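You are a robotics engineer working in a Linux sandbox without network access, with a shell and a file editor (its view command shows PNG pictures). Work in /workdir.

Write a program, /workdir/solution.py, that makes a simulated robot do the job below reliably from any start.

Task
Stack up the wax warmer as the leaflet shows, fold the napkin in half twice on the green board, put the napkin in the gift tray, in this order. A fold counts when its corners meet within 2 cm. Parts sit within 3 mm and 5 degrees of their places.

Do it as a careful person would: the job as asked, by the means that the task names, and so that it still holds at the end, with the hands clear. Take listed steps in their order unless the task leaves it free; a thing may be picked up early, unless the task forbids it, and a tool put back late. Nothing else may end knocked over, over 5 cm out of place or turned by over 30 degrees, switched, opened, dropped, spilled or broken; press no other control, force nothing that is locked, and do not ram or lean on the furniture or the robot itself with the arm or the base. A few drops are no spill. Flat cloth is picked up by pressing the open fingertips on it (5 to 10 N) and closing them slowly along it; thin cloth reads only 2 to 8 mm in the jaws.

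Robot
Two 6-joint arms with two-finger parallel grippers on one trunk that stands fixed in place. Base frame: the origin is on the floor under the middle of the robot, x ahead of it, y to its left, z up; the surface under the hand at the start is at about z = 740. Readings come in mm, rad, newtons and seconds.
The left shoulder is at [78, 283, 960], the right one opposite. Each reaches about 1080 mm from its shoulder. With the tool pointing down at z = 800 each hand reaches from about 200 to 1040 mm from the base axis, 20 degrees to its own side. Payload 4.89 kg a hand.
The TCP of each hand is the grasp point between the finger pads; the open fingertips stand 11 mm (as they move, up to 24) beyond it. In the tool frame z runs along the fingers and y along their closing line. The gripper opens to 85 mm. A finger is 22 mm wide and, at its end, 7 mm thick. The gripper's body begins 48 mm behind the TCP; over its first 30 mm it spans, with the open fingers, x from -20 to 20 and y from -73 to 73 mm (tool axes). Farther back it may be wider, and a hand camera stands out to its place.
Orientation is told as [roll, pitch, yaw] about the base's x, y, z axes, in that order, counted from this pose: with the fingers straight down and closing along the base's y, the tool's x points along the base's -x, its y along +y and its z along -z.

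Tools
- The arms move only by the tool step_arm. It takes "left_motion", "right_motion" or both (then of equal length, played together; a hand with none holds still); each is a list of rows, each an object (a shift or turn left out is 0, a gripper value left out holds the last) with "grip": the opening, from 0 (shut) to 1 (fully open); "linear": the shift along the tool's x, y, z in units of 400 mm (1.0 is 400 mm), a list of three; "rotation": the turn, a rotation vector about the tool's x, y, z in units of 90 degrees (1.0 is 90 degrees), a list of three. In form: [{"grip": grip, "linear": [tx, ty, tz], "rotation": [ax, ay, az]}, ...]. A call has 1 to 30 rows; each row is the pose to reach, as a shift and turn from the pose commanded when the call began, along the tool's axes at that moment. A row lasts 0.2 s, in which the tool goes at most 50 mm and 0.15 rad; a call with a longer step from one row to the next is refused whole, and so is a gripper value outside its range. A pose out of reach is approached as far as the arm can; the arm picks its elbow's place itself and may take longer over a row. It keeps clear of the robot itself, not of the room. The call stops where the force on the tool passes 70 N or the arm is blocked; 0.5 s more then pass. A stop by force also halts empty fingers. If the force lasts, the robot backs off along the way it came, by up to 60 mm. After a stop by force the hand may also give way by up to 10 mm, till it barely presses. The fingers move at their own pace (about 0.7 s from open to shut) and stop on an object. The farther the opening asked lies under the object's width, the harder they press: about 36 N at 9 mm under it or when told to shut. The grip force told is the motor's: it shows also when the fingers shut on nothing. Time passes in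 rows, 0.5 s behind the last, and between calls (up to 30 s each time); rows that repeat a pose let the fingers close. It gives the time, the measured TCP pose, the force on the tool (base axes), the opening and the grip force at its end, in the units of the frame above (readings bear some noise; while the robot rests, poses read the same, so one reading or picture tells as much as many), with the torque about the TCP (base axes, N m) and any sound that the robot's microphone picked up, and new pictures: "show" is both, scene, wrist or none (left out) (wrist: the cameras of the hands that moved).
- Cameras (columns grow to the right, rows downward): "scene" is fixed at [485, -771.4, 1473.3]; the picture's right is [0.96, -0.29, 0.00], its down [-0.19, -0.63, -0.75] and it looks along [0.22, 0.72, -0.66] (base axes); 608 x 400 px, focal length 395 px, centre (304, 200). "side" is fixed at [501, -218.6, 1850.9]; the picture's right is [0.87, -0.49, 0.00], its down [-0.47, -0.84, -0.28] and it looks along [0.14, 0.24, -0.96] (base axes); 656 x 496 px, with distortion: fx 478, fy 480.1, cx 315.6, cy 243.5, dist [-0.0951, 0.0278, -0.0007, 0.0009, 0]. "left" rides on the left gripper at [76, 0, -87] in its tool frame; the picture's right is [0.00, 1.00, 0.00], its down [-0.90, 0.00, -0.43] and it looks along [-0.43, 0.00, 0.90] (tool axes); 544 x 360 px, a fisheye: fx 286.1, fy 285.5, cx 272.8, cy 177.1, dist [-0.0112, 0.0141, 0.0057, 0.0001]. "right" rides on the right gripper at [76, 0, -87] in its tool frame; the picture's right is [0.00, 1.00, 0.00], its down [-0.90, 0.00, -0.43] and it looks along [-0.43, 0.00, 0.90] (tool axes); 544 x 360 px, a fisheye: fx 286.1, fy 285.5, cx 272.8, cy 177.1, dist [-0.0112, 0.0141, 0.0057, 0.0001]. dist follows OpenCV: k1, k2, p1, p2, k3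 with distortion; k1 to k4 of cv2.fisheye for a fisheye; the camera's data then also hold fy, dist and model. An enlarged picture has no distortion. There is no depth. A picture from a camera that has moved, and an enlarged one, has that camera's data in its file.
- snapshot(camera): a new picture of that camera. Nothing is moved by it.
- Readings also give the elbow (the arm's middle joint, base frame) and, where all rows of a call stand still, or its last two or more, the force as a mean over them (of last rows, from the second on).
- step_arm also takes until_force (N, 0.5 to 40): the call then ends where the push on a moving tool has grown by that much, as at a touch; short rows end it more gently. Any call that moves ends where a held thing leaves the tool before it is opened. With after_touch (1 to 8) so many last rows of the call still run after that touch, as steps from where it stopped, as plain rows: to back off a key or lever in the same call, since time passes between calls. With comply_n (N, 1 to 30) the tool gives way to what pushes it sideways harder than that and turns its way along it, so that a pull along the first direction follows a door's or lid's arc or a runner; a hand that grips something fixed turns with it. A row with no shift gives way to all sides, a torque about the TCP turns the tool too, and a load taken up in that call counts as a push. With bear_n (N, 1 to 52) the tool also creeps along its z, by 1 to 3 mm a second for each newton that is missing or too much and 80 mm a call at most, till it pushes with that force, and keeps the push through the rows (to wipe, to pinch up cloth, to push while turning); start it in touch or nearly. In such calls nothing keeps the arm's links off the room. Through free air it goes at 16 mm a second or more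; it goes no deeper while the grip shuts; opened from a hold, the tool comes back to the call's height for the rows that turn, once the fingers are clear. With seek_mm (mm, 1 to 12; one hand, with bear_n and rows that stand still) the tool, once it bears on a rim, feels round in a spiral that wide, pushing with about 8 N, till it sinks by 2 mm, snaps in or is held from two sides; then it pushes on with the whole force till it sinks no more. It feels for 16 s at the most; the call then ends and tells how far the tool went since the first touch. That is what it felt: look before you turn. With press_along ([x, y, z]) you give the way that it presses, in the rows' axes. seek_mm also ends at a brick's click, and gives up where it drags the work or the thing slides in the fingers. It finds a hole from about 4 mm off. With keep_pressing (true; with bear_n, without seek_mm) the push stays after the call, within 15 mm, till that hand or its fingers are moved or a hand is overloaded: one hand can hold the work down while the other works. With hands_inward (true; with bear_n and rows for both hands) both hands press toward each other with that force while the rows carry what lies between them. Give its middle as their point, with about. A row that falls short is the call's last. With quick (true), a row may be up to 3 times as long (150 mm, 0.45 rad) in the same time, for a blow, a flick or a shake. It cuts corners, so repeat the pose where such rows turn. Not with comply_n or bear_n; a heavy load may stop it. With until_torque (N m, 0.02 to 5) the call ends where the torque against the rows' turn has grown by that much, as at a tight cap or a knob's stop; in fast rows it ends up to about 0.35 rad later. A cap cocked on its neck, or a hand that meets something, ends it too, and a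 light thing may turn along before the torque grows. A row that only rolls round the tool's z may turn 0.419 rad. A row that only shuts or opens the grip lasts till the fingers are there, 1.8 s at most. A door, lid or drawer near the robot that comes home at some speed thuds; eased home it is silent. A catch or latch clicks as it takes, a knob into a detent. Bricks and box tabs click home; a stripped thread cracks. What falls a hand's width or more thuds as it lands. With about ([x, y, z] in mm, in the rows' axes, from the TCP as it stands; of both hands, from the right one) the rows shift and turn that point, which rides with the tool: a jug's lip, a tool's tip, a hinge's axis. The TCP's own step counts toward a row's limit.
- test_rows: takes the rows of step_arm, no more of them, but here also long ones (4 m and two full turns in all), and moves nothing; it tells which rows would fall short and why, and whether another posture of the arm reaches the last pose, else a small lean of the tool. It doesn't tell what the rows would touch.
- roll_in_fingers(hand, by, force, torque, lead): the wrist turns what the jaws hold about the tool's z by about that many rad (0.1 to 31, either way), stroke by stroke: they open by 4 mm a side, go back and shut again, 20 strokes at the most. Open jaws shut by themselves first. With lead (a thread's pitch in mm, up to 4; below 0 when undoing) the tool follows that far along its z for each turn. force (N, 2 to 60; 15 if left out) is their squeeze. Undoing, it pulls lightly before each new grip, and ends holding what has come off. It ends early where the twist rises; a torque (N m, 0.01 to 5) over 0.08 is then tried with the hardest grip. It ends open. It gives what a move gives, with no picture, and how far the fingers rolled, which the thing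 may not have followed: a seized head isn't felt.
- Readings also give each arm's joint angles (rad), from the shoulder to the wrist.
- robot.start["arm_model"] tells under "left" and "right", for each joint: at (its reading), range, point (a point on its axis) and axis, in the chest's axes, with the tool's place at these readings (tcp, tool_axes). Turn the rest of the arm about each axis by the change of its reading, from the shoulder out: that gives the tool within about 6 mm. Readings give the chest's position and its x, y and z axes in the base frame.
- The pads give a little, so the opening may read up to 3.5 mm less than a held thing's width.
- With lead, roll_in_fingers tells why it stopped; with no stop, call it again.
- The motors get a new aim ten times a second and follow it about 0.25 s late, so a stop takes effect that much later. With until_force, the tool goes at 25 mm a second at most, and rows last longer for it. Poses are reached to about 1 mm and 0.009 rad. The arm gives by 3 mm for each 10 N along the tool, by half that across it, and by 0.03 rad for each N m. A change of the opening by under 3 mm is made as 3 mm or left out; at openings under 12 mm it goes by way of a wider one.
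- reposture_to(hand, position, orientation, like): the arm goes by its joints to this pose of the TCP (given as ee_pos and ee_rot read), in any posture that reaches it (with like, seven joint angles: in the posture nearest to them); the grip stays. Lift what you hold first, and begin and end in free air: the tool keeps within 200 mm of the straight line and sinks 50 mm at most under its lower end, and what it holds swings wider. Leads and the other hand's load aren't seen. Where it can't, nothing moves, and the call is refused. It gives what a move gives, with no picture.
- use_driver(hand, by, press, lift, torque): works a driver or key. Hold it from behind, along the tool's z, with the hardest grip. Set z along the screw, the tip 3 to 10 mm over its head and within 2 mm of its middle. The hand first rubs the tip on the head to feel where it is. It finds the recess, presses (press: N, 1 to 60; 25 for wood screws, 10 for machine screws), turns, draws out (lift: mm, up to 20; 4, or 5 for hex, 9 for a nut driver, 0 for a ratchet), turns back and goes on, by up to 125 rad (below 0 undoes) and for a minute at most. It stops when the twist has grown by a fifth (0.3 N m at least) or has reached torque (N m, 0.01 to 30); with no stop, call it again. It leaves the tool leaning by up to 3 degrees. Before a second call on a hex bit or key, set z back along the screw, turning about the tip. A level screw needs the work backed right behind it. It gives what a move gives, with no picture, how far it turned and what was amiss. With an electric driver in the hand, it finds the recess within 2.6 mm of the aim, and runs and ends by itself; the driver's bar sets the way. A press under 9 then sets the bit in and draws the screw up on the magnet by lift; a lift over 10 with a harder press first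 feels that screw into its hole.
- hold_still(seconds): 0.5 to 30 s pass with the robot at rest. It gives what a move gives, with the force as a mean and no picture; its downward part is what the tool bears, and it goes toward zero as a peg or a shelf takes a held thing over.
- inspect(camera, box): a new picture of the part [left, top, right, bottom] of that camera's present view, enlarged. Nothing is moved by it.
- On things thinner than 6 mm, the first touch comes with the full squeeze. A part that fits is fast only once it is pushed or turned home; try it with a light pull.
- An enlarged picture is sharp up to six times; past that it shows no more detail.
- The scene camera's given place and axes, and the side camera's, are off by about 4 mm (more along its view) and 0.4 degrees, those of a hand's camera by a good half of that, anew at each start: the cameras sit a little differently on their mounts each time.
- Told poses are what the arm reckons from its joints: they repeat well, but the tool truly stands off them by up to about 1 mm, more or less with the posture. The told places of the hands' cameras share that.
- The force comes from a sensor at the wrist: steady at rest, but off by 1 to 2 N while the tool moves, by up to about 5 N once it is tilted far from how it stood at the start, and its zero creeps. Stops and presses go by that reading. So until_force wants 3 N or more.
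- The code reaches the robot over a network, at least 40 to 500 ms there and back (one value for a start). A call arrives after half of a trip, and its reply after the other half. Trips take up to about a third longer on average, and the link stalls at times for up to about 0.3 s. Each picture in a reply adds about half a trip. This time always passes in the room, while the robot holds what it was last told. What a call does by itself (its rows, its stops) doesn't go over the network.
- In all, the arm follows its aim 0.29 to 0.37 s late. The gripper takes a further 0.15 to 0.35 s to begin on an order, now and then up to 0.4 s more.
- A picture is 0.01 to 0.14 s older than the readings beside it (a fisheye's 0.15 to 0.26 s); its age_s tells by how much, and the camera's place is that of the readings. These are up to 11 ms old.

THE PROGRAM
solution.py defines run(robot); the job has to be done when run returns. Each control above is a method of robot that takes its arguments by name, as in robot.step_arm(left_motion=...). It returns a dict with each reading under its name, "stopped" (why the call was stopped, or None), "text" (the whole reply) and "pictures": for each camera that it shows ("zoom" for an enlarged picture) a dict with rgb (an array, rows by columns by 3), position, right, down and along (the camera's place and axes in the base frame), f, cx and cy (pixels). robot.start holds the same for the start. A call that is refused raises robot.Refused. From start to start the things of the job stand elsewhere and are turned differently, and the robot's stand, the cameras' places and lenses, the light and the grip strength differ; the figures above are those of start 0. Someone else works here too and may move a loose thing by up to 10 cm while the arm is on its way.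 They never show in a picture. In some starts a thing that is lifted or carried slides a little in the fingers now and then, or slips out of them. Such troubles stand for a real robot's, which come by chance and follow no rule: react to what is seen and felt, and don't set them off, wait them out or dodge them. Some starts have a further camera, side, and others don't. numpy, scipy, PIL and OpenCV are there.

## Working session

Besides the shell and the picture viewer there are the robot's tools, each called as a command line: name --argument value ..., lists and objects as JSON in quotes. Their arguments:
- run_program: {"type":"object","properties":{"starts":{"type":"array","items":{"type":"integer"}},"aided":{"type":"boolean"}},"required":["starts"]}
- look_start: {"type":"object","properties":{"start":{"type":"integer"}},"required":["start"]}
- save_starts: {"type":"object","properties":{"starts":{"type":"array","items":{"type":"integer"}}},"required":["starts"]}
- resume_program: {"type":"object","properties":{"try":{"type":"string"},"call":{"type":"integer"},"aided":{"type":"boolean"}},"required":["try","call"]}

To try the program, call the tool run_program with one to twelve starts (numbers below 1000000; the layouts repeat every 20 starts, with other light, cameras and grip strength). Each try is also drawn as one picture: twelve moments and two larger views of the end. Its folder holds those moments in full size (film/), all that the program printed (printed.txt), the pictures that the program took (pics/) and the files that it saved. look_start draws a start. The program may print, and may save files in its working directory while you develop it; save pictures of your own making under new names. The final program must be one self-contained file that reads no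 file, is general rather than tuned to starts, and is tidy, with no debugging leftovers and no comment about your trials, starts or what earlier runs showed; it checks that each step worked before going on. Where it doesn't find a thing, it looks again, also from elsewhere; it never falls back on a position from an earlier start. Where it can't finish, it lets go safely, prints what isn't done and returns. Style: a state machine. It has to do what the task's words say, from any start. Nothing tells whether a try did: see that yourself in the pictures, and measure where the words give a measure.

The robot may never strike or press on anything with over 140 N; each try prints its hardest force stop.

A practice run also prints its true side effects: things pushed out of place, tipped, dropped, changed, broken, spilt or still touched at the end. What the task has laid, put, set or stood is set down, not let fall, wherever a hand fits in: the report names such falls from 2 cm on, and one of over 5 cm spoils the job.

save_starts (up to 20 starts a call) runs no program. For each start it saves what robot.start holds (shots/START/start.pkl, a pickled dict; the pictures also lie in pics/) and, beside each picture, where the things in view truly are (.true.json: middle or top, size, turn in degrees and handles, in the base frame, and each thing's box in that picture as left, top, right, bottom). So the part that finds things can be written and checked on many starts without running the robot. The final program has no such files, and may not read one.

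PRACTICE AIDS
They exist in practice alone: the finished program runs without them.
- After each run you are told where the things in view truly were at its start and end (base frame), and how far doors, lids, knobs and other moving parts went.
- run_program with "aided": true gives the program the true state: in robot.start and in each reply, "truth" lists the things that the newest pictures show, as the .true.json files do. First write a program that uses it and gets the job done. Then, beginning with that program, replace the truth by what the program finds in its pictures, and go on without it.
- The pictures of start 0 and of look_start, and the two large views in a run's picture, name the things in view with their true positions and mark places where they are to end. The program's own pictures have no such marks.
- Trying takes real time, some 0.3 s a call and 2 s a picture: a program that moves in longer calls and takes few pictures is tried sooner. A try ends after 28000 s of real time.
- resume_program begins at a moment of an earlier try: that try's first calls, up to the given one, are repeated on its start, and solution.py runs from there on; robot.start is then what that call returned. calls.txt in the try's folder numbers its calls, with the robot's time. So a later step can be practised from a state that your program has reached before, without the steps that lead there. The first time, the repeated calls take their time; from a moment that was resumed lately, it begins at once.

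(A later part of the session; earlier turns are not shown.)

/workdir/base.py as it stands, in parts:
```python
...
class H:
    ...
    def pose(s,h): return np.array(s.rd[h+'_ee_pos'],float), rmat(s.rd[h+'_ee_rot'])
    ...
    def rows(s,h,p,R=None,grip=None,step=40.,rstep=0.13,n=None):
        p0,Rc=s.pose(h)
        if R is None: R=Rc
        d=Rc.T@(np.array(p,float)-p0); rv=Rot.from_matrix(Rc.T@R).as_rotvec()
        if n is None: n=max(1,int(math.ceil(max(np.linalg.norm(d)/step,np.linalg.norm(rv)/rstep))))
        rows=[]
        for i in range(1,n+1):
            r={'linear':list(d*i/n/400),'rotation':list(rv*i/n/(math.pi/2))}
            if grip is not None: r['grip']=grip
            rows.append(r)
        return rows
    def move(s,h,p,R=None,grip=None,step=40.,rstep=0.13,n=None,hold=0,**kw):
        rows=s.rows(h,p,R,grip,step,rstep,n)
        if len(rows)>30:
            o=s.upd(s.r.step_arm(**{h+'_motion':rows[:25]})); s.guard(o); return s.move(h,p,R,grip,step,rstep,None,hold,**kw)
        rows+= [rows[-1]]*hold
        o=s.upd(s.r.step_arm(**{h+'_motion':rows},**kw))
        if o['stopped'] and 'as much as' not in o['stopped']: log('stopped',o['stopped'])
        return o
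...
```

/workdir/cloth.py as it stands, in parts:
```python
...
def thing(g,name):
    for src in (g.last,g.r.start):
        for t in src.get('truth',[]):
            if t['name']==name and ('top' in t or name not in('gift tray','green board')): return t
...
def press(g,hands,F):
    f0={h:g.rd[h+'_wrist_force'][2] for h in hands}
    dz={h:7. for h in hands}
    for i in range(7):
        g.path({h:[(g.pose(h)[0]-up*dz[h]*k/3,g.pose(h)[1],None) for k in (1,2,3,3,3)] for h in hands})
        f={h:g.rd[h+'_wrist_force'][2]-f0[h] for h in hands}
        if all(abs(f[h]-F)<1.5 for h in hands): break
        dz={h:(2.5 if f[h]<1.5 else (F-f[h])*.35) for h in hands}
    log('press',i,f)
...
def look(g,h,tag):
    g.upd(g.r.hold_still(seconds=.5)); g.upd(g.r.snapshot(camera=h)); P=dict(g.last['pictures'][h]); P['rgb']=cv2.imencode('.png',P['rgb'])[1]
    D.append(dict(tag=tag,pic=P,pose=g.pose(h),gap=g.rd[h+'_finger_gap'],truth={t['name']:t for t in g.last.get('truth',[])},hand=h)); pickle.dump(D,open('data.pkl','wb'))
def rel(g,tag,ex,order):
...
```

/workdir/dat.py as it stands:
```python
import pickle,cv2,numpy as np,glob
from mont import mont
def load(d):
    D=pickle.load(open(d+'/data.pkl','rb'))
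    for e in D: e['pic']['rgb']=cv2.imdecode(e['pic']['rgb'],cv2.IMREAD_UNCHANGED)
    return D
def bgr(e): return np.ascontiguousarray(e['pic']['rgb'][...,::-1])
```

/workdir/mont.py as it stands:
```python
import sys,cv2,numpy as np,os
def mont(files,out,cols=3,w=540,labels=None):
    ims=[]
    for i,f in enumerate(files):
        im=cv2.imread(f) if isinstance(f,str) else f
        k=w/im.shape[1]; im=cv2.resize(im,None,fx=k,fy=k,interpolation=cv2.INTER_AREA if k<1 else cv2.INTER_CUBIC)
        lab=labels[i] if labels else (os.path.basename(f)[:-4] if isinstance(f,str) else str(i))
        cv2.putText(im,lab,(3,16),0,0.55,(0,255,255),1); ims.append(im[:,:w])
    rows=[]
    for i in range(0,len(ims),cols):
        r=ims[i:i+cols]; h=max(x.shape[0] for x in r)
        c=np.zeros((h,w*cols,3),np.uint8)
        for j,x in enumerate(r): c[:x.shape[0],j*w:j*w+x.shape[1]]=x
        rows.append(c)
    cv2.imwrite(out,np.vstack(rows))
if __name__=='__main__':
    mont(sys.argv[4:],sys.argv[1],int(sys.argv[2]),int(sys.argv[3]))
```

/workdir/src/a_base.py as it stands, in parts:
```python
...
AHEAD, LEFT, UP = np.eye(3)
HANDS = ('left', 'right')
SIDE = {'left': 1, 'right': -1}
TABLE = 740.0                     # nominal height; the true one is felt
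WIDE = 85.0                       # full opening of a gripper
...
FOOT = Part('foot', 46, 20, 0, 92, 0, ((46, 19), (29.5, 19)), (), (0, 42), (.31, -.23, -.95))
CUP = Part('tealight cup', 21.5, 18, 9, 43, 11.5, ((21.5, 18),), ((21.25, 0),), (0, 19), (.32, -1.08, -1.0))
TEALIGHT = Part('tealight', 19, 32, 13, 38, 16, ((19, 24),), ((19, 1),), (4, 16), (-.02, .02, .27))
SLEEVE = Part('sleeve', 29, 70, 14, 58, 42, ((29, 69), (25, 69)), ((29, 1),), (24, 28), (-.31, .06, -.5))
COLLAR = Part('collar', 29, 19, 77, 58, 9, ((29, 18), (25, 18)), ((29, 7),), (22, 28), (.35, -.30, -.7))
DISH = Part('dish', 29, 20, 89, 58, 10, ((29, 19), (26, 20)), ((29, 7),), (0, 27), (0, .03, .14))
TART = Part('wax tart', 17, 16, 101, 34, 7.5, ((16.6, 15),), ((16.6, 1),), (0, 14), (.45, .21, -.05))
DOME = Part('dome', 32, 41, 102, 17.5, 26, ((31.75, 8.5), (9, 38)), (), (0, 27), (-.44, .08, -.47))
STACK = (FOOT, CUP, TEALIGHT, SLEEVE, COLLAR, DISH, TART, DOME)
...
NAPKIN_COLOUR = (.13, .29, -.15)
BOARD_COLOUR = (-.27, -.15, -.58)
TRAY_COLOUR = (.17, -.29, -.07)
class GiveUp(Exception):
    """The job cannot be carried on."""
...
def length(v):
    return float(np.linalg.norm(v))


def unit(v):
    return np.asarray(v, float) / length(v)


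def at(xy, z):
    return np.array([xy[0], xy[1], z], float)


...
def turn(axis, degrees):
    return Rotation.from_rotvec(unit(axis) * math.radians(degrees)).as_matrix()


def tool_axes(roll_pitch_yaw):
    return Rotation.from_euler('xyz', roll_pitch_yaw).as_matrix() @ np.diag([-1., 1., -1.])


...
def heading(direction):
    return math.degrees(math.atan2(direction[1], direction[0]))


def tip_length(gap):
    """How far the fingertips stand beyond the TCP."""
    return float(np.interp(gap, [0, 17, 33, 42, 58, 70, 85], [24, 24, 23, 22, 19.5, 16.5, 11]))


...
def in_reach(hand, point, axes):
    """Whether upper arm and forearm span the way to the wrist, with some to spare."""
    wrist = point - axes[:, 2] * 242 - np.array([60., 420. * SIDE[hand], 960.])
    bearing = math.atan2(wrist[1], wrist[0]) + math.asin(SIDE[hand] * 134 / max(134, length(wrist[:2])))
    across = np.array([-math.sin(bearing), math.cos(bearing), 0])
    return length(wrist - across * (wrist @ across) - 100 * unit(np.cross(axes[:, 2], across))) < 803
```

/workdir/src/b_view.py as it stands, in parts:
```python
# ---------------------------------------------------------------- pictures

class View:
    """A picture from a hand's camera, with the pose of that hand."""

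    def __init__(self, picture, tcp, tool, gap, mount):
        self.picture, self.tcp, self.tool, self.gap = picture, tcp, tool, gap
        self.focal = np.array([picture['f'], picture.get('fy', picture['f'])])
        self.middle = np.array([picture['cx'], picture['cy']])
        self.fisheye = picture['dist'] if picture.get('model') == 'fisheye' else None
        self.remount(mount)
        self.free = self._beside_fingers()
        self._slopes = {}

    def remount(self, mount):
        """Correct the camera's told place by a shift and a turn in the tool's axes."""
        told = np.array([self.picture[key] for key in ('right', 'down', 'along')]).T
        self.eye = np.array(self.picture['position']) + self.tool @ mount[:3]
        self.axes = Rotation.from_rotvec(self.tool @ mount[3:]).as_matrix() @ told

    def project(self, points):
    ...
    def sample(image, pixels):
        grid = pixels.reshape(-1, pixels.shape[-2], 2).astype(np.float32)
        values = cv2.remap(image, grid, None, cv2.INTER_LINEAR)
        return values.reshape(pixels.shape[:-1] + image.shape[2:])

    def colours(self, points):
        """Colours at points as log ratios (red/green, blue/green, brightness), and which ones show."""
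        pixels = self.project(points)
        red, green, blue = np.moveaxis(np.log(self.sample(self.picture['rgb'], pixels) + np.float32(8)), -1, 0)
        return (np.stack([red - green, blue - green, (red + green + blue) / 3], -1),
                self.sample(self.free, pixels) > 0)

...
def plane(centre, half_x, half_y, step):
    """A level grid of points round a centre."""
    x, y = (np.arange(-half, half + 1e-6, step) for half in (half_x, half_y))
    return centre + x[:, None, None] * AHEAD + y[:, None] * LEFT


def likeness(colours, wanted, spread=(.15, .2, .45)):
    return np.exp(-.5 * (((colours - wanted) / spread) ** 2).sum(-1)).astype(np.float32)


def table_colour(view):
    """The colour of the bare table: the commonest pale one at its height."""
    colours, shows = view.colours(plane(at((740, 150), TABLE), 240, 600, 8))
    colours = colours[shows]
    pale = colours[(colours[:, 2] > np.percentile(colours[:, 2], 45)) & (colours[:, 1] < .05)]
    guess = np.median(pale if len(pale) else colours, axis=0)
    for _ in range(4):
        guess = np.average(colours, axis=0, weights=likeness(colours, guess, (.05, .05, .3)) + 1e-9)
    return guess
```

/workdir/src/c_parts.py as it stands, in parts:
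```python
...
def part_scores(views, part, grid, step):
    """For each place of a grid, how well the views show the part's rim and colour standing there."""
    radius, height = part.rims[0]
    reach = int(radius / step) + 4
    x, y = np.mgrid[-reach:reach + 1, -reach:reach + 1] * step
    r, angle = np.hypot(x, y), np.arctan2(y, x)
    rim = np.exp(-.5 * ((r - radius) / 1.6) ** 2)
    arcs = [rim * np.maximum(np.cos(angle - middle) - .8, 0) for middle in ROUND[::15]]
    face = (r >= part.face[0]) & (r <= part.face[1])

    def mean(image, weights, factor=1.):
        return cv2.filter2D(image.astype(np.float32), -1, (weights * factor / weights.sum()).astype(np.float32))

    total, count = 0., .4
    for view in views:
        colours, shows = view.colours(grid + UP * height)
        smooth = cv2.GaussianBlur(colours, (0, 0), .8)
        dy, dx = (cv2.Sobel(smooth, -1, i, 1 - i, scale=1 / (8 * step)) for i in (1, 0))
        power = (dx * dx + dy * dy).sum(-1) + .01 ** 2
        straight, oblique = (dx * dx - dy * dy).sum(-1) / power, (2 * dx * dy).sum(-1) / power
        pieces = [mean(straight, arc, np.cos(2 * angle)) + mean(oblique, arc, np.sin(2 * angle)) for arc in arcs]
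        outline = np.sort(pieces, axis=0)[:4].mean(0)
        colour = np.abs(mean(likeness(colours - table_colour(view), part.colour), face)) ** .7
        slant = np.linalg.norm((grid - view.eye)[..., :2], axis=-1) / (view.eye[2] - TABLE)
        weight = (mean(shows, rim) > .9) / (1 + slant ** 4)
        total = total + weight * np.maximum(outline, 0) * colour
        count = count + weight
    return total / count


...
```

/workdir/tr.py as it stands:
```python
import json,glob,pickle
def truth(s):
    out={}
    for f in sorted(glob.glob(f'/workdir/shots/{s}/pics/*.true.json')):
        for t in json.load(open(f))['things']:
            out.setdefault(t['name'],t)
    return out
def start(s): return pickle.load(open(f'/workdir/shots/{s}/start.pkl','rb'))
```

```bash
cd /workdir && python3 - <<'EOF'
s=open('src/a_base.py').read()
s=s.replace("34, 7.5, ((16.6, 15),), ((16.6, 1),)","34, 9, ((16.6, 15),), ((14, 0),)").replace("43, 11.5,","43, 12,")
s=s.replace("((29, 7),), (22, 28)","((29, 6.5),), (22, 28)").replace("((29, 7),), (0, 27)","((29, 6),), (0, 27)")
s=s.replace("((31.75, 8.5), (9, 38)), (), (0, 27)","((31.75, 8.5), (9, 38)), ((31.75, 0),), (0, 27)")
s=s.replace('''    wrist = point - axes[:, 2] * 242 - np.array([60., 420. * SIDE[hand], 960.])''','''    wrist = point - axes[:, 2] * 242 - SHOULDER[hand]''')
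s=s.replace('''TABLE = 740.0 ''','''SHOULDER = {hand: np.array([60., 420. * SIDE[hand], 960.]) for hand in HANDS}   # where the upper arm swings
TABLE = 740.0 ''')
s=s.rstrip()+'''


def leaned_to_reach(hand, point, axes):
    """The axes, with the fingers leaning away from the shoulder as far as it takes to get there."""
    hinge = np.cross(point - SHOULDER[hand], UP)
    choices = [turn(hinge, lean) @ axes for lean in range(0, 45, 5)]
    return next((choice for choice in choices if in_reach(hand, point, choice)), choices[-1])


def hand_clearance(tcp, axes, gap, obstacles):
    """Least distance of fingers, links and camera from upright cylinders (place, radius, top)."""
    tip, half = tip_length(gap), gap / 2
    outline = [(11, half, tip), (11, half + 7, tip), (0, half + 7, tip), (11, half + 12, tip - 20),
               (13, half + 20, tip - 36), (15, half + 28, -25), (20, 73, -48), (20, 30, -48)]
    points = [(i * x, j * y, z) for x, y, z in outline for i in (-1, 1) for j in (-1, 1)]
    points += itertools.product((45, 70, 98), (-24, 0, 24), (-66,))
    points = tcp + np.array(points) @ axes.T
    return min((np.maximum(np.linalg.norm((points - place)[:, :2], axis=1) - radius, points[:, 2] - top).min()
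                for place, radius, top in obstacles), default=math.inf)


'''
open('src/a_base.py','w').write(s)

s=open('src/b_view.py').read()
s=s.replace('''class View:''','''class Camera:
    """What is learnt about a hand's camera while the job runs."""

    def __init__(self):
        self.mount = np.zeros(6)
        self.table_colour = np.zeros(3)

    def learn_table(self, views, patch):
        """Take the colour of the bare table from points that mostly lie on it."""
        self.table_colour = np.zeros(3)
        seen = np.vstack([colours[shows] for colours, shows in (view.colours(patch) for view in views)])
        if not len(seen):
            raise GiveUp('the table does not show in the pictures')
        guess = np.median(seen[seen[:, 2] >= np.percentile(seen[:, 2], 40)], axis=0)
        for _ in range(4):
            guess = np.average(seen, axis=0, weights=likeness(seen, guess, (.06, .06, .3)) + 1e-9)
        self.table_colour = guess


class View:''')
s=s.replace("tool, gap, mount):\n        self.picture, self.tcp, self.tool, self.gap = picture, tcp, tool, gap","tool, gap, camera):\n        self.picture, self.tcp, self.tool, self.gap, self.camera = picture, tcp, tool, gap, camera").replace("self.remount(mount)","self.remount(camera.mount)")
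s=s.replace('''"""Colours at points as log ratios (red/green, blue/green, brightness), and which ones show."""''','''"""Colours against the table's (log of red/green, blue/green, brightness), and which points show."""''')
s=s.replace('''        return (np.stack([red - green, blue - green, (red + green + blue) / 3], -1),
                self.sample(self.free, pixels) > 0)''','''        colours = np.stack([red - green, blue - green, (red + green + blue) / 3], -1)
        return colours - np.float32(self.camera.table_colour), self.sample(self.free, pixels) > 0''')
s=s[:s.index("def table_colour(view)")]
open('src/b_view.py','w').write(s)
s=open('src/c_parts.py').read()
s=s.replace("colours - table_colour(view), part.colour","colours, part.colour")
open('src/c_parts.py','w').write(s)
EOF
cat > src/d_flat.py <<'EOF'
# ---------------------------------------------------------------- finding board, napkin and tray

class Outline:
    """A flat, roughly rectangular thing. Its axes are the ones nearest to ahead and left."""

    def __init__(self, points):
        self.points = points
        angle = cv2.minAreaRect(points[:, :2].astype(np.float32))[2]
        self.yaw = (angle + 45) % 90 - 45
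        self.ahead, self.left = (turn(UP, self.yaw) @ axis for axis in (AHEAD, LEFT))
        spans = points @ np.array([self.ahead, self.left]).T
        self.size = np.ptp(spans, axis=0)
        middle = spans.min(0) + self.size / 2
        self.centre = self.ahead * middle[0] + self.left * middle[1] + UP * points[0, 2]

    def corner(self, ahead, left):
        return self.points[(self.points @ (self.ahead * ahead + self.left * left)).argmax()]

    def edge(self, start, direction, lanes=(0,)):
        """How far the outline lies from a point along a direction: the mean over lanes to its sides."""
        along, aside = (self.points - start) @ direction, (self.points - start) @ np.cross(UP, direction)
        off = [np.abs(aside - lane) for lane in lanes]
        return float(np.mean([along[d <= max(2, d.min())].max() for d in off]))

    def overhang(self, inner):
        """How far another outline sticks out over this one's rectangle."""
        spans = np.abs((inner.points - self.centre) @ np.array([self.ahead, self.left]).T)
        return float((spans - self.size / 2).max())


class FlatMap:
    """Views laid over each other as seen from above, each spot sorted by its colour."""
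    KINDS = {'pale': (0, 0, 0), 'napkin': NAPKIN_COLOUR, 'board': BOARD_COLOUR, 'tray': TRAY_COLOUR}

    def __init__(self, views, centre, half, step=1.):
        self.grid, self.step = plane(centre, half, half, step), step
        seen = [view.colours(self.grid) for view in views]
        count = sum(shows.astype(np.float32) for _, shows in seen)
        colours = sum(colours * shows[..., None] for colours, shows in seen) / np.maximum(count, 1)[..., None]
        colours = cv2.GaussianBlur(colours, (0, 0), 1)
        scores = np.array([likeness(colours, colour, (.12, .12, .6)) for colour in self.KINDS.values()])
        self.kind = np.where((count > 0) & (scores.max(0) > .02), scores.argmax(0), -1)

    def mask(self, kind):
        return (self.kind == list(self.KINDS).index(kind)).astype(np.uint8)

    def outline(self, *kinds, least=90.):
        """The largest patch of these kinds, with stripes bridged, if it is no smaller than least squared."""
        def brush(width):
            return np.ones((int(width / self.step) | 1,) * 2, np.uint8)

        mask = cv2.morphologyEx(sum(self.mask(kind) for kind in kinds), cv2.MORPH_OPEN, brush(5))
        mask = cv2.morphologyEx(mask, cv2.MORPH_CLOSE, brush(17))
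        rim = max(cv2.findContours(mask, cv2.RETR_EXTERNAL, cv2.CHAIN_APPROX_NONE)[0], key=cv2.contourArea,
                  default=None)
        if rim is None or cv2.contourArea(rim) * self.step ** 2 < least ** 2:
            return None
        return Outline(self.grid[rim[:, 0, 1], rim[:, 0, 0]])

    def onto_stripe(self, point, across):
        """The point, shifted across onto the napkin's stripe if one runs close by."""
        offsets = self.grid[self.mask('napkin') == 0] - point
        near = (np.abs(offsets @ across) < 22) & (np.abs(offsets @ np.cross(UP, across)) < 4)
        if near.sum() * self.step ** 2 < 20:
            return point
        return point + across * np.median(offsets[near] @ across)


EOF
cat > src/e_rig.py <<'EOF'
# ---------------------------------------------------------------- the robot

class Rig:
    """Moves and pictures in the base frame. A pose is (TCP, tool axes, opening or None to keep it)."""

    def __init__(self, robot):
        self.robot = robot
        self.readings = dict(robot.start)
        self.cameras = {hand: Camera() for hand in HANDS}

    def call(self, tool, **arguments):
        reply = getattr(self.robot, tool)(**arguments)
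        self.readings.update(reply)
        return reply

    def tcp(self, hand):
        return np.array(self.readings[hand + '_ee_pos'], float)

    def axes(self, hand):
        return tool_axes(self.readings[hand + '_ee_rot'])

    def gap(self, hand):
        return self.readings[hand + '_finger_gap']

    def push(self, hand):
        return self.readings[hand + '_wrist_force'][2]

    def row(self, hand, tcp, axes, gap):
        now = self.axes(hand)
        row = {'linear': (now.T @ (tcp - self.tcp(hand)) / 400).tolist(),
               'rotation': (Rotation.from_matrix(now.T @ axes).as_rotvec() / (math.pi / 2)).tolist()}
        if gap is not None:
            row['grip'] = float(np.clip(gap / WIDE, 0, 1))
        return row

    def follow(self, ways, **options):
        """Run each hand through its poses. Tells why they did not get to the end, or None."""
        for first in range(0, len(next(iter(ways.values()))), 30):
            pieces = {hand: way[first:first + 30] for hand, way in ways.items()}
            rows = {hand + '_motion': [self.row(hand, *pose) for pose in piece] for hand, piece in pieces.items()}
            stopped = self.call('step_arm', **rows, **options)['stopped']
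            if stopped:
                return stopped
            if any(length(self.tcp(hand) - piece[-1][0]) > 8 for hand, piece in pieces.items()):
                return 'a hand fell short of its goal'
        return None

    def move(self, goals, step=40., dwell=0, **options):
        """Take each hand straight to its pose. Tells why they did not get there, or None."""
        turns = {hand: Rotation.from_matrix(axes @ self.axes(hand).T).as_rotvec()
                 for hand, (_, axes, _) in goals.items()}
        count = max(1, *(math.ceil(max(length(goals[hand][0] - self.tcp(hand)) / step, length(turns[hand]) / .12))
                         for hand in goals))
        shares = [min(1, i / count) for i in range(1, count + dwell + 1)]
        return self.follow({hand: [(self.tcp(hand) + (tcp - self.tcp(hand)) * share,
                                    Rotation.from_rotvec(turns[hand] * share).as_matrix() @ self.axes(hand), gap)
                                   for share in shares] for hand, (tcp, _, gap) in goals.items()}, **options)

    def go(self, goals, **options):
        """A move through free air, which has to get there."""
        if self.move(goals, **options):
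            trouble = self.move(goals, **options)
            if trouble:
                raise GiveUp(trouble)

    def shift(self, hands, offset, **options):
        return self.move({hand: (self.tcp(hand) + offset, self.axes(hand), None) for hand in hands}, **options)

    def travel(self, goals, level):
        """Rise to a level, cross over and come down to the poses."""
        low = [hand for hand in goals if self.tcp(hand)[2] < level - 5]
        if low:
            self.go({hand: (at(self.tcp(hand), level), self.axes(hand), None) for hand in low}, step=30)
        self.go({hand: (at(tcp, max(tcp[2], level)), axes, gap) for hand, (tcp, axes, gap) in goals.items()})
        if any(tcp[2] < level - 1 for tcp, _, _ in goals.values()):
            self.go(goals, step=25)

    def grip(self, hands, gap, rows=5):
        self.call('step_arm', **{hand + '_motion': [{'grip': float(np.clip(gap / WIDE, 0, 1))}] * rows
                                 for hand in hands})

    def settle(self):
        self.call('hold_still', seconds=.5)

    def view(self, hand, picture):
        return View(picture, self.tcp(hand), self.axes(hand), self.gap(hand), self.cameras[hand])

    def look(self, hand):
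        self.settle()
        self.last_view = self.view(hand, self.call('snapshot', camera=hand)['pictures'][hand])
        return self.last_view

    def zoom(self, hand, point, radius):
        """An enlarged picture of the surroundings of a point."""
        self.settle()
        lens = self.robot.start['pictures'][hand]
        start = self.robot.start
        wide = View(lens, np.array(start[hand + '_ee_pos']), tool_axes(start[hand + '_ee_rot']), WIDE, Camera())
        point = wide.tcp + wide.tool @ self.axes(hand).T @ (point - self.tcp(hand))
        middle, half = wide.project(point), lens['f'] * radius / length(point - wide.eye)
        size = lens['rgb'].shape[1::-1]
        box = np.r_[np.clip(middle - half, 0, np.subtract(size, 40)), np.clip(middle + half, 40, size)]
        return self.view(hand, self.call('inspect', camera=hand, box=[int(x) for x in box])['pictures']['zoom'])

    def feel(self, hand, depth):
        """Sink until something is touched. Gives the height of the shut fingertips there, or None."""
        touched = self.shift([hand], -UP * depth, step=5, until_force=4)
        self.settle()
        return self.tcp(hand)[2] - tip_length(0) if touched else None


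EOF
sed -i 's/        self.last_view = self.view(hand, self.call(.snapshot., camera=hand)\[.pictures.\]\[hand\])/        return self.view(hand, self.call('"'snapshot'"', camera=hand)['"'pictures'"'][hand])/; /        return self.last_view/d' src/e_rig.py
cat > lib.py <<'EOF'
import glob as _g
exec(''.join(open(f).read() for f in sorted(_g.glob('/workdir/src/*.py'))))
from dat import *
import tr
TN={FOOT:'warmer foot',CUP:'tealight cup',TEALIGHT:'tealight',SLEEVE:'warmer sleeve',COLLAR:'copper collar',DISH:'melting dish',TART:'wax tart',DOME:'pierced dome'}
def cam(m=np.zeros(6),t=np.zeros(3)):
    c=Camera(); c.mount=m; c.table_colour=t; return c
def V(e,c=None):
    if c is None: c=cam(*e['cam']) if 'cam' in e else Camera()
    if not isinstance(c,Camera): c=cam(c)
    return View(e['pic'],*e['pose'],e['gap'],c)
EOF
cat > t12.py <<'EOF'
from lib import *
ims=[]
COL=np.array([(200,200,200),(200,100,170),(60,120,60),(60,150,220),(0,0,0)],np.uint8)
def show(F,outs):
    im=COL[F.kind][::-1,::-1].copy()
    for o in outs:
        if o is None: continue
        ij=np.round((F.grid[-1,-1]-o.points)[:,:2]/F.step).astype(int); im[ij[:,0],ij[:,1]]=(0,0,255)
    return im
if __name__=='__main__':
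  for d in sorted(glob.glob('runs/016*')):
    D=load(d); T=tr.truth(int(d[-3:])%20); B=np.array(T['green board']['top']); c=Camera()
    vs=[V(e,c) for e in D if e['tag'] in('tray','board')]; c.learn_table(vs,plane(at(B+[225,-150,0],740),35,150,4))
    F=FlatMap(vs,at((B[0],B[1]-130),746),360,2.); b=F.outline('board','napkin'); n=F.outline('napkin'); F2=FlatMap(vs[:1],at((B[0],B[1]-320),760),220,2.); t=F2.outline('tray')
    C=np.array(T['napkin']['own_corners'])
    print(np.round(c.table_colour,2),np.round(b.centre-B)[:2],np.round(b.size),np.round(n.size),[np.round(min((C-n.corner(i,j))[:,:2],key=length)).tolist() for i in(1,-1) for j in (1,-1)],np.round(t.centre-T['gift tray']['top'])[:2],np.round(t.size),round(t.yaw),T['gift tray']['yaw'])
    ims.append(show(F,[b,n,t]))
  for d in sorted(glob.glob('runs/025*'))[:6]:
    D=load(d); T=tr.truth(int(d[-3:])%20); B=np.array(T['green board']['top']); c=Camera()
    vs=[V(e,c) for e in D if e['tag']=='strip']; c.learn_table(vs,plane(at(B+[0,260,0],740),150,50,4))
    F=FlatMap(vs,at(B,746),200); n=F.outline('napkin'); ims.append(show(F,[n])); print(np.round(n.size),round(n.yaw,1),[np.round(F.onto_stripe(n.centre+n.ahead*k,n.left)-n.centre,1)[:2] for k in(-50,50)])
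  mont(ims,'view/a.png',6,260)
EOF
python3 t12.py
```

```text
[ 0.16 -0.2   4.88] [-2.  0.] [356. 356.] [290. 282.] [[6.0, 5.0], [7.0, -2.0], [-1.0, 1.0], [-1.0, -4.0]] [-0.  0.] [222. 202.] -3 -93.0
[ 0.14 -0.13  4.81] [-1. -4.] [354. 356.] [290. 285.] [[2.0, 6.0], [68.0, 10.0], [-4.0, 4.0], [-3.0, -1.0]] [ 1. -1.] [222. 200.] -2 -92.0
[ 0.13 -0.18  4.94] [-3.  0.] [354. 356.] [289. 285.] [[4.0, 4.0], [39.0, -3.0], [-1.0, 0.0], [-1.0, -3.0]] [-4.  1.] [222. 200.] 0 -91.0
[ 0.16 -0.15  4.88] [-3. -2.] [354. 356.] [291. 284.] [[7.0, 5.0], [87.0, 6.0], [-2.0, 4.0], [-2.0, 0.0]] [-3. 10.] [225. 181.] 5 -84.0
[ 0.12 -0.17  4.95] [-4. -8.] [352. 356.] [284. 281.] [[6.0, 11.0], [20.0, -11.0], [-3.0, 10.0], [-1.0, 3.0]] [-4. -4.] [221. 199.] 3 -87.0
[ 0.09 -0.15  4.92] [-2. -1.] [352. 354.] [289. 282.] [[6.0, 8.0], [7.0, -5.0], [-3.0, 2.0], [-2.0, -5.0]] [-1.  2.] [220. 199.] 4 -86.0
[144. 282.] -0.5 [array([-50. ,  -3.3]), array([49.9, -7.3])]
[146. 289.] -0.3 [array([-50. ,  -1.5]), array([50. , -5.4])]
[144. 283.] -0.5 [array([-50. ,  -1.8]), array([49.9, -5.8])]
[144. 283.] -0.8 [array([-50. ,  -1.8]), array([49.9, -4.9])]
[146. 287.] -0.3 [array([-50. ,  -1.5]), array([50. , -5.4])]
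[147. 281.] -0.5 [array([-50.,  -4.]), array([49.9, -6.5])]
```

View /workdir/view/a.png

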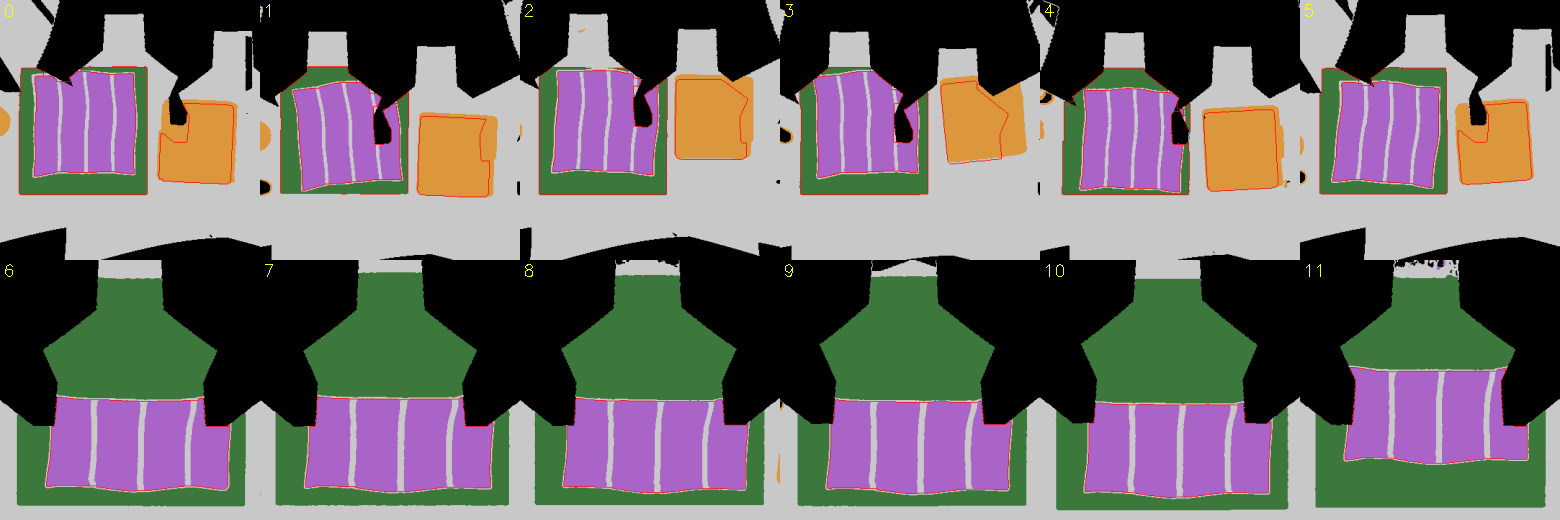

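```bash
cd /workdir && python3 - <<'EOF'
s=open('src/d_flat.py').read()
s=s.replace('''        self.kind = np.where((count > 0) & (scores.max(0) > .02), scores.argmax(0), -1)
''','''        known = (count > 0) & (scores.max(0) > .02)
        pale = (scores.argmax(0) == 0).astype(np.uint8)
        scores[0] *= cv2.morphologyEx(pale, cv2.MORPH_OPEN, self.brush(4))     # two colours blur into a pale seam
        self.kind = np.where(known, scores.argmax(0), -1)

    def brush(self, width):
        return np.ones((int(width / self.step) | 1,) * 2, np.uint8)
''')
s=s.replace('''        def brush(width):
            return np.ones((int(width / self.step) | 1,) * 2, np.uint8)

''','').replace("MORPH_OPEN, brush(5)","MORPH_OPEN, self.brush(5)").replace("MORPH_CLOSE, brush(17)","MORPH_CLOSE, self.brush(17)")
open('src/d_flat.py','w').write(s)
EOF
cat > t13.py <<'EOF'
from lib import *
for d in sorted(glob.glob('runs/016*')):
    D=load(d); T=tr.truth(int(d[-3:])%20); B=np.array(T['green board']['top']); c=Camera()
    vs=[V(e,c) for e in D if e['tag'] in('tray','board')]; c.learn_table(vs,plane(at(B+[225,-150,0],740),35,150,4))
    F=FlatMap(vs,at(B,745),220); n=F.outline('napkin')
    C=np.array(T['napkin']['own_corners']); K={(i,j):n.corner(i,j) for i in(1,-1) for j in(1,-1)}; Ct={k:min(C,key=lambda c:length(c-v)) for k,v in K.items()}
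    off=(K[-1,1]-Ct[-1,1]+K[-1,-1]-Ct[-1,-1])/2
    l,r=[(Ct[1,j]+Ct[-1,j])/2+off for j in(1,-1)]; ey=unit((l-r)*[1,1,0]); ex=np.cross(ey,UP)
    print(np.round(n.size),[np.round(K[k]-Ct[k]-off)[:2].tolist() for k in K],'edge beyond corner mid',round(n.edge(l,ey),1),round(n.edge(r,-ey),1),'yaw',round(heading(ex)-n.yaw,1),'mid',np.round([(l-n.centre)@n.ahead,(r-n.centre)@n.ahead],1), [np.round([(c-(l+r)/2+off)@ex,(c-(l+r)/2+off)@ey]).tolist() for c in Ct.values()])
import math
for s in range(20):
    T=tr.truth(s)
    try: C=np.array(T['napkin']['own_corners']); l=C[np.argsort(C[:,1])[2:]].mean(0); print(s,np.round(T['warmer foot']['centre']-l)[:2],end='; ')
    except KeyError: pass
EOF
python3 t13.py
```

```text
[296. 288.] [[-3.0, -6.0], [-1.0, -2.0], [0.0, -0.0], [0.0, 0.0]] edge beyond corner mid -3.5 8.5 yaw 1.3 mid [-5.5  1. ] [[141.0, 138.0], [142.0, -143.0], [-141.0, 143.0], [-142.0, -138.0]]
[295. 289.] [[-1.0, -2.0], [-67.0, -9.0], [0.0, -1.0], [0.0, 1.0]] edge beyond corner mid -3.1 6.7 yaw 1.3 mid [-5.1  1.2] [[142.0, 139.0], [142.0, -143.0], [-142.0, 143.0], [-142.0, -138.0]]
[292. 293.] [[0.0, -4.0], [-34.0, -0.0], [0.0, -0.0], [-0.0, 0.0]] edge beyond corner mid -2.5 8.5 yaw 0.2 mid [-3.9 -3.1] [[142.0, 138.0], [142.0, -143.0], [-142.0, 143.0], [-142.0, -138.0]]
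[298. 287.] [[-6.0, -2.0], [-84.0, -6.0], [-0.0, -0.0], [0.0, 0.0]] edge beyond corner mid -1.9 5.6 yaw 1.5 mid [-6.5  0.9] [[142.0, 138.0], [142.0, -144.0], [-142.0, 143.0], [-142.0, -137.0]]
[290. 286.] [[-3.0, -4.0], [-18.0, 16.0], [1.0, -2.0], [-1.0, 2.0]] edge beyond corner mid -5.0 -27.5 yaw 0.3 mid [-3.3 -1.8] [[142.0, 138.0], [142.0, -144.0], [-142.0, 143.0], [-142.0, -138.0]]
[295. 286.] [[-6.0, -5.0], [-4.0, 1.0], [0.0, -1.0], [-0.0, 1.0]] edge beyond corner mid -3.9 7.1 yaw 2.0 mid [-5.4  4.3] [[142.0, 138.0], [142.0, -143.0], [-142.0, 143.0], [-142.0, -138.0]]
0 [ 24. 382.]; 1 [ 14. 111.]; 2 [ 14. 121.]; 3 [-112.  129.]; 4 [-24. 134.]; 5 [-36. 179.]; 6 [-18. 141.]; 7 [-132.  222.]; 8 [-26. 123.]; 9 [ -6. 126.]; 10 [ 38. 108.]; 11 [  6. 116.]; 12 [ 58. 106.]; 13 [ 28. 156.]; 14 [50. 85.]; 15 [ -8. 188.]; 16 [-38. 136.]; 17 [ 54. 138.]; 18 [  9. 150.]; 19 [ 45. 138.]; 
```

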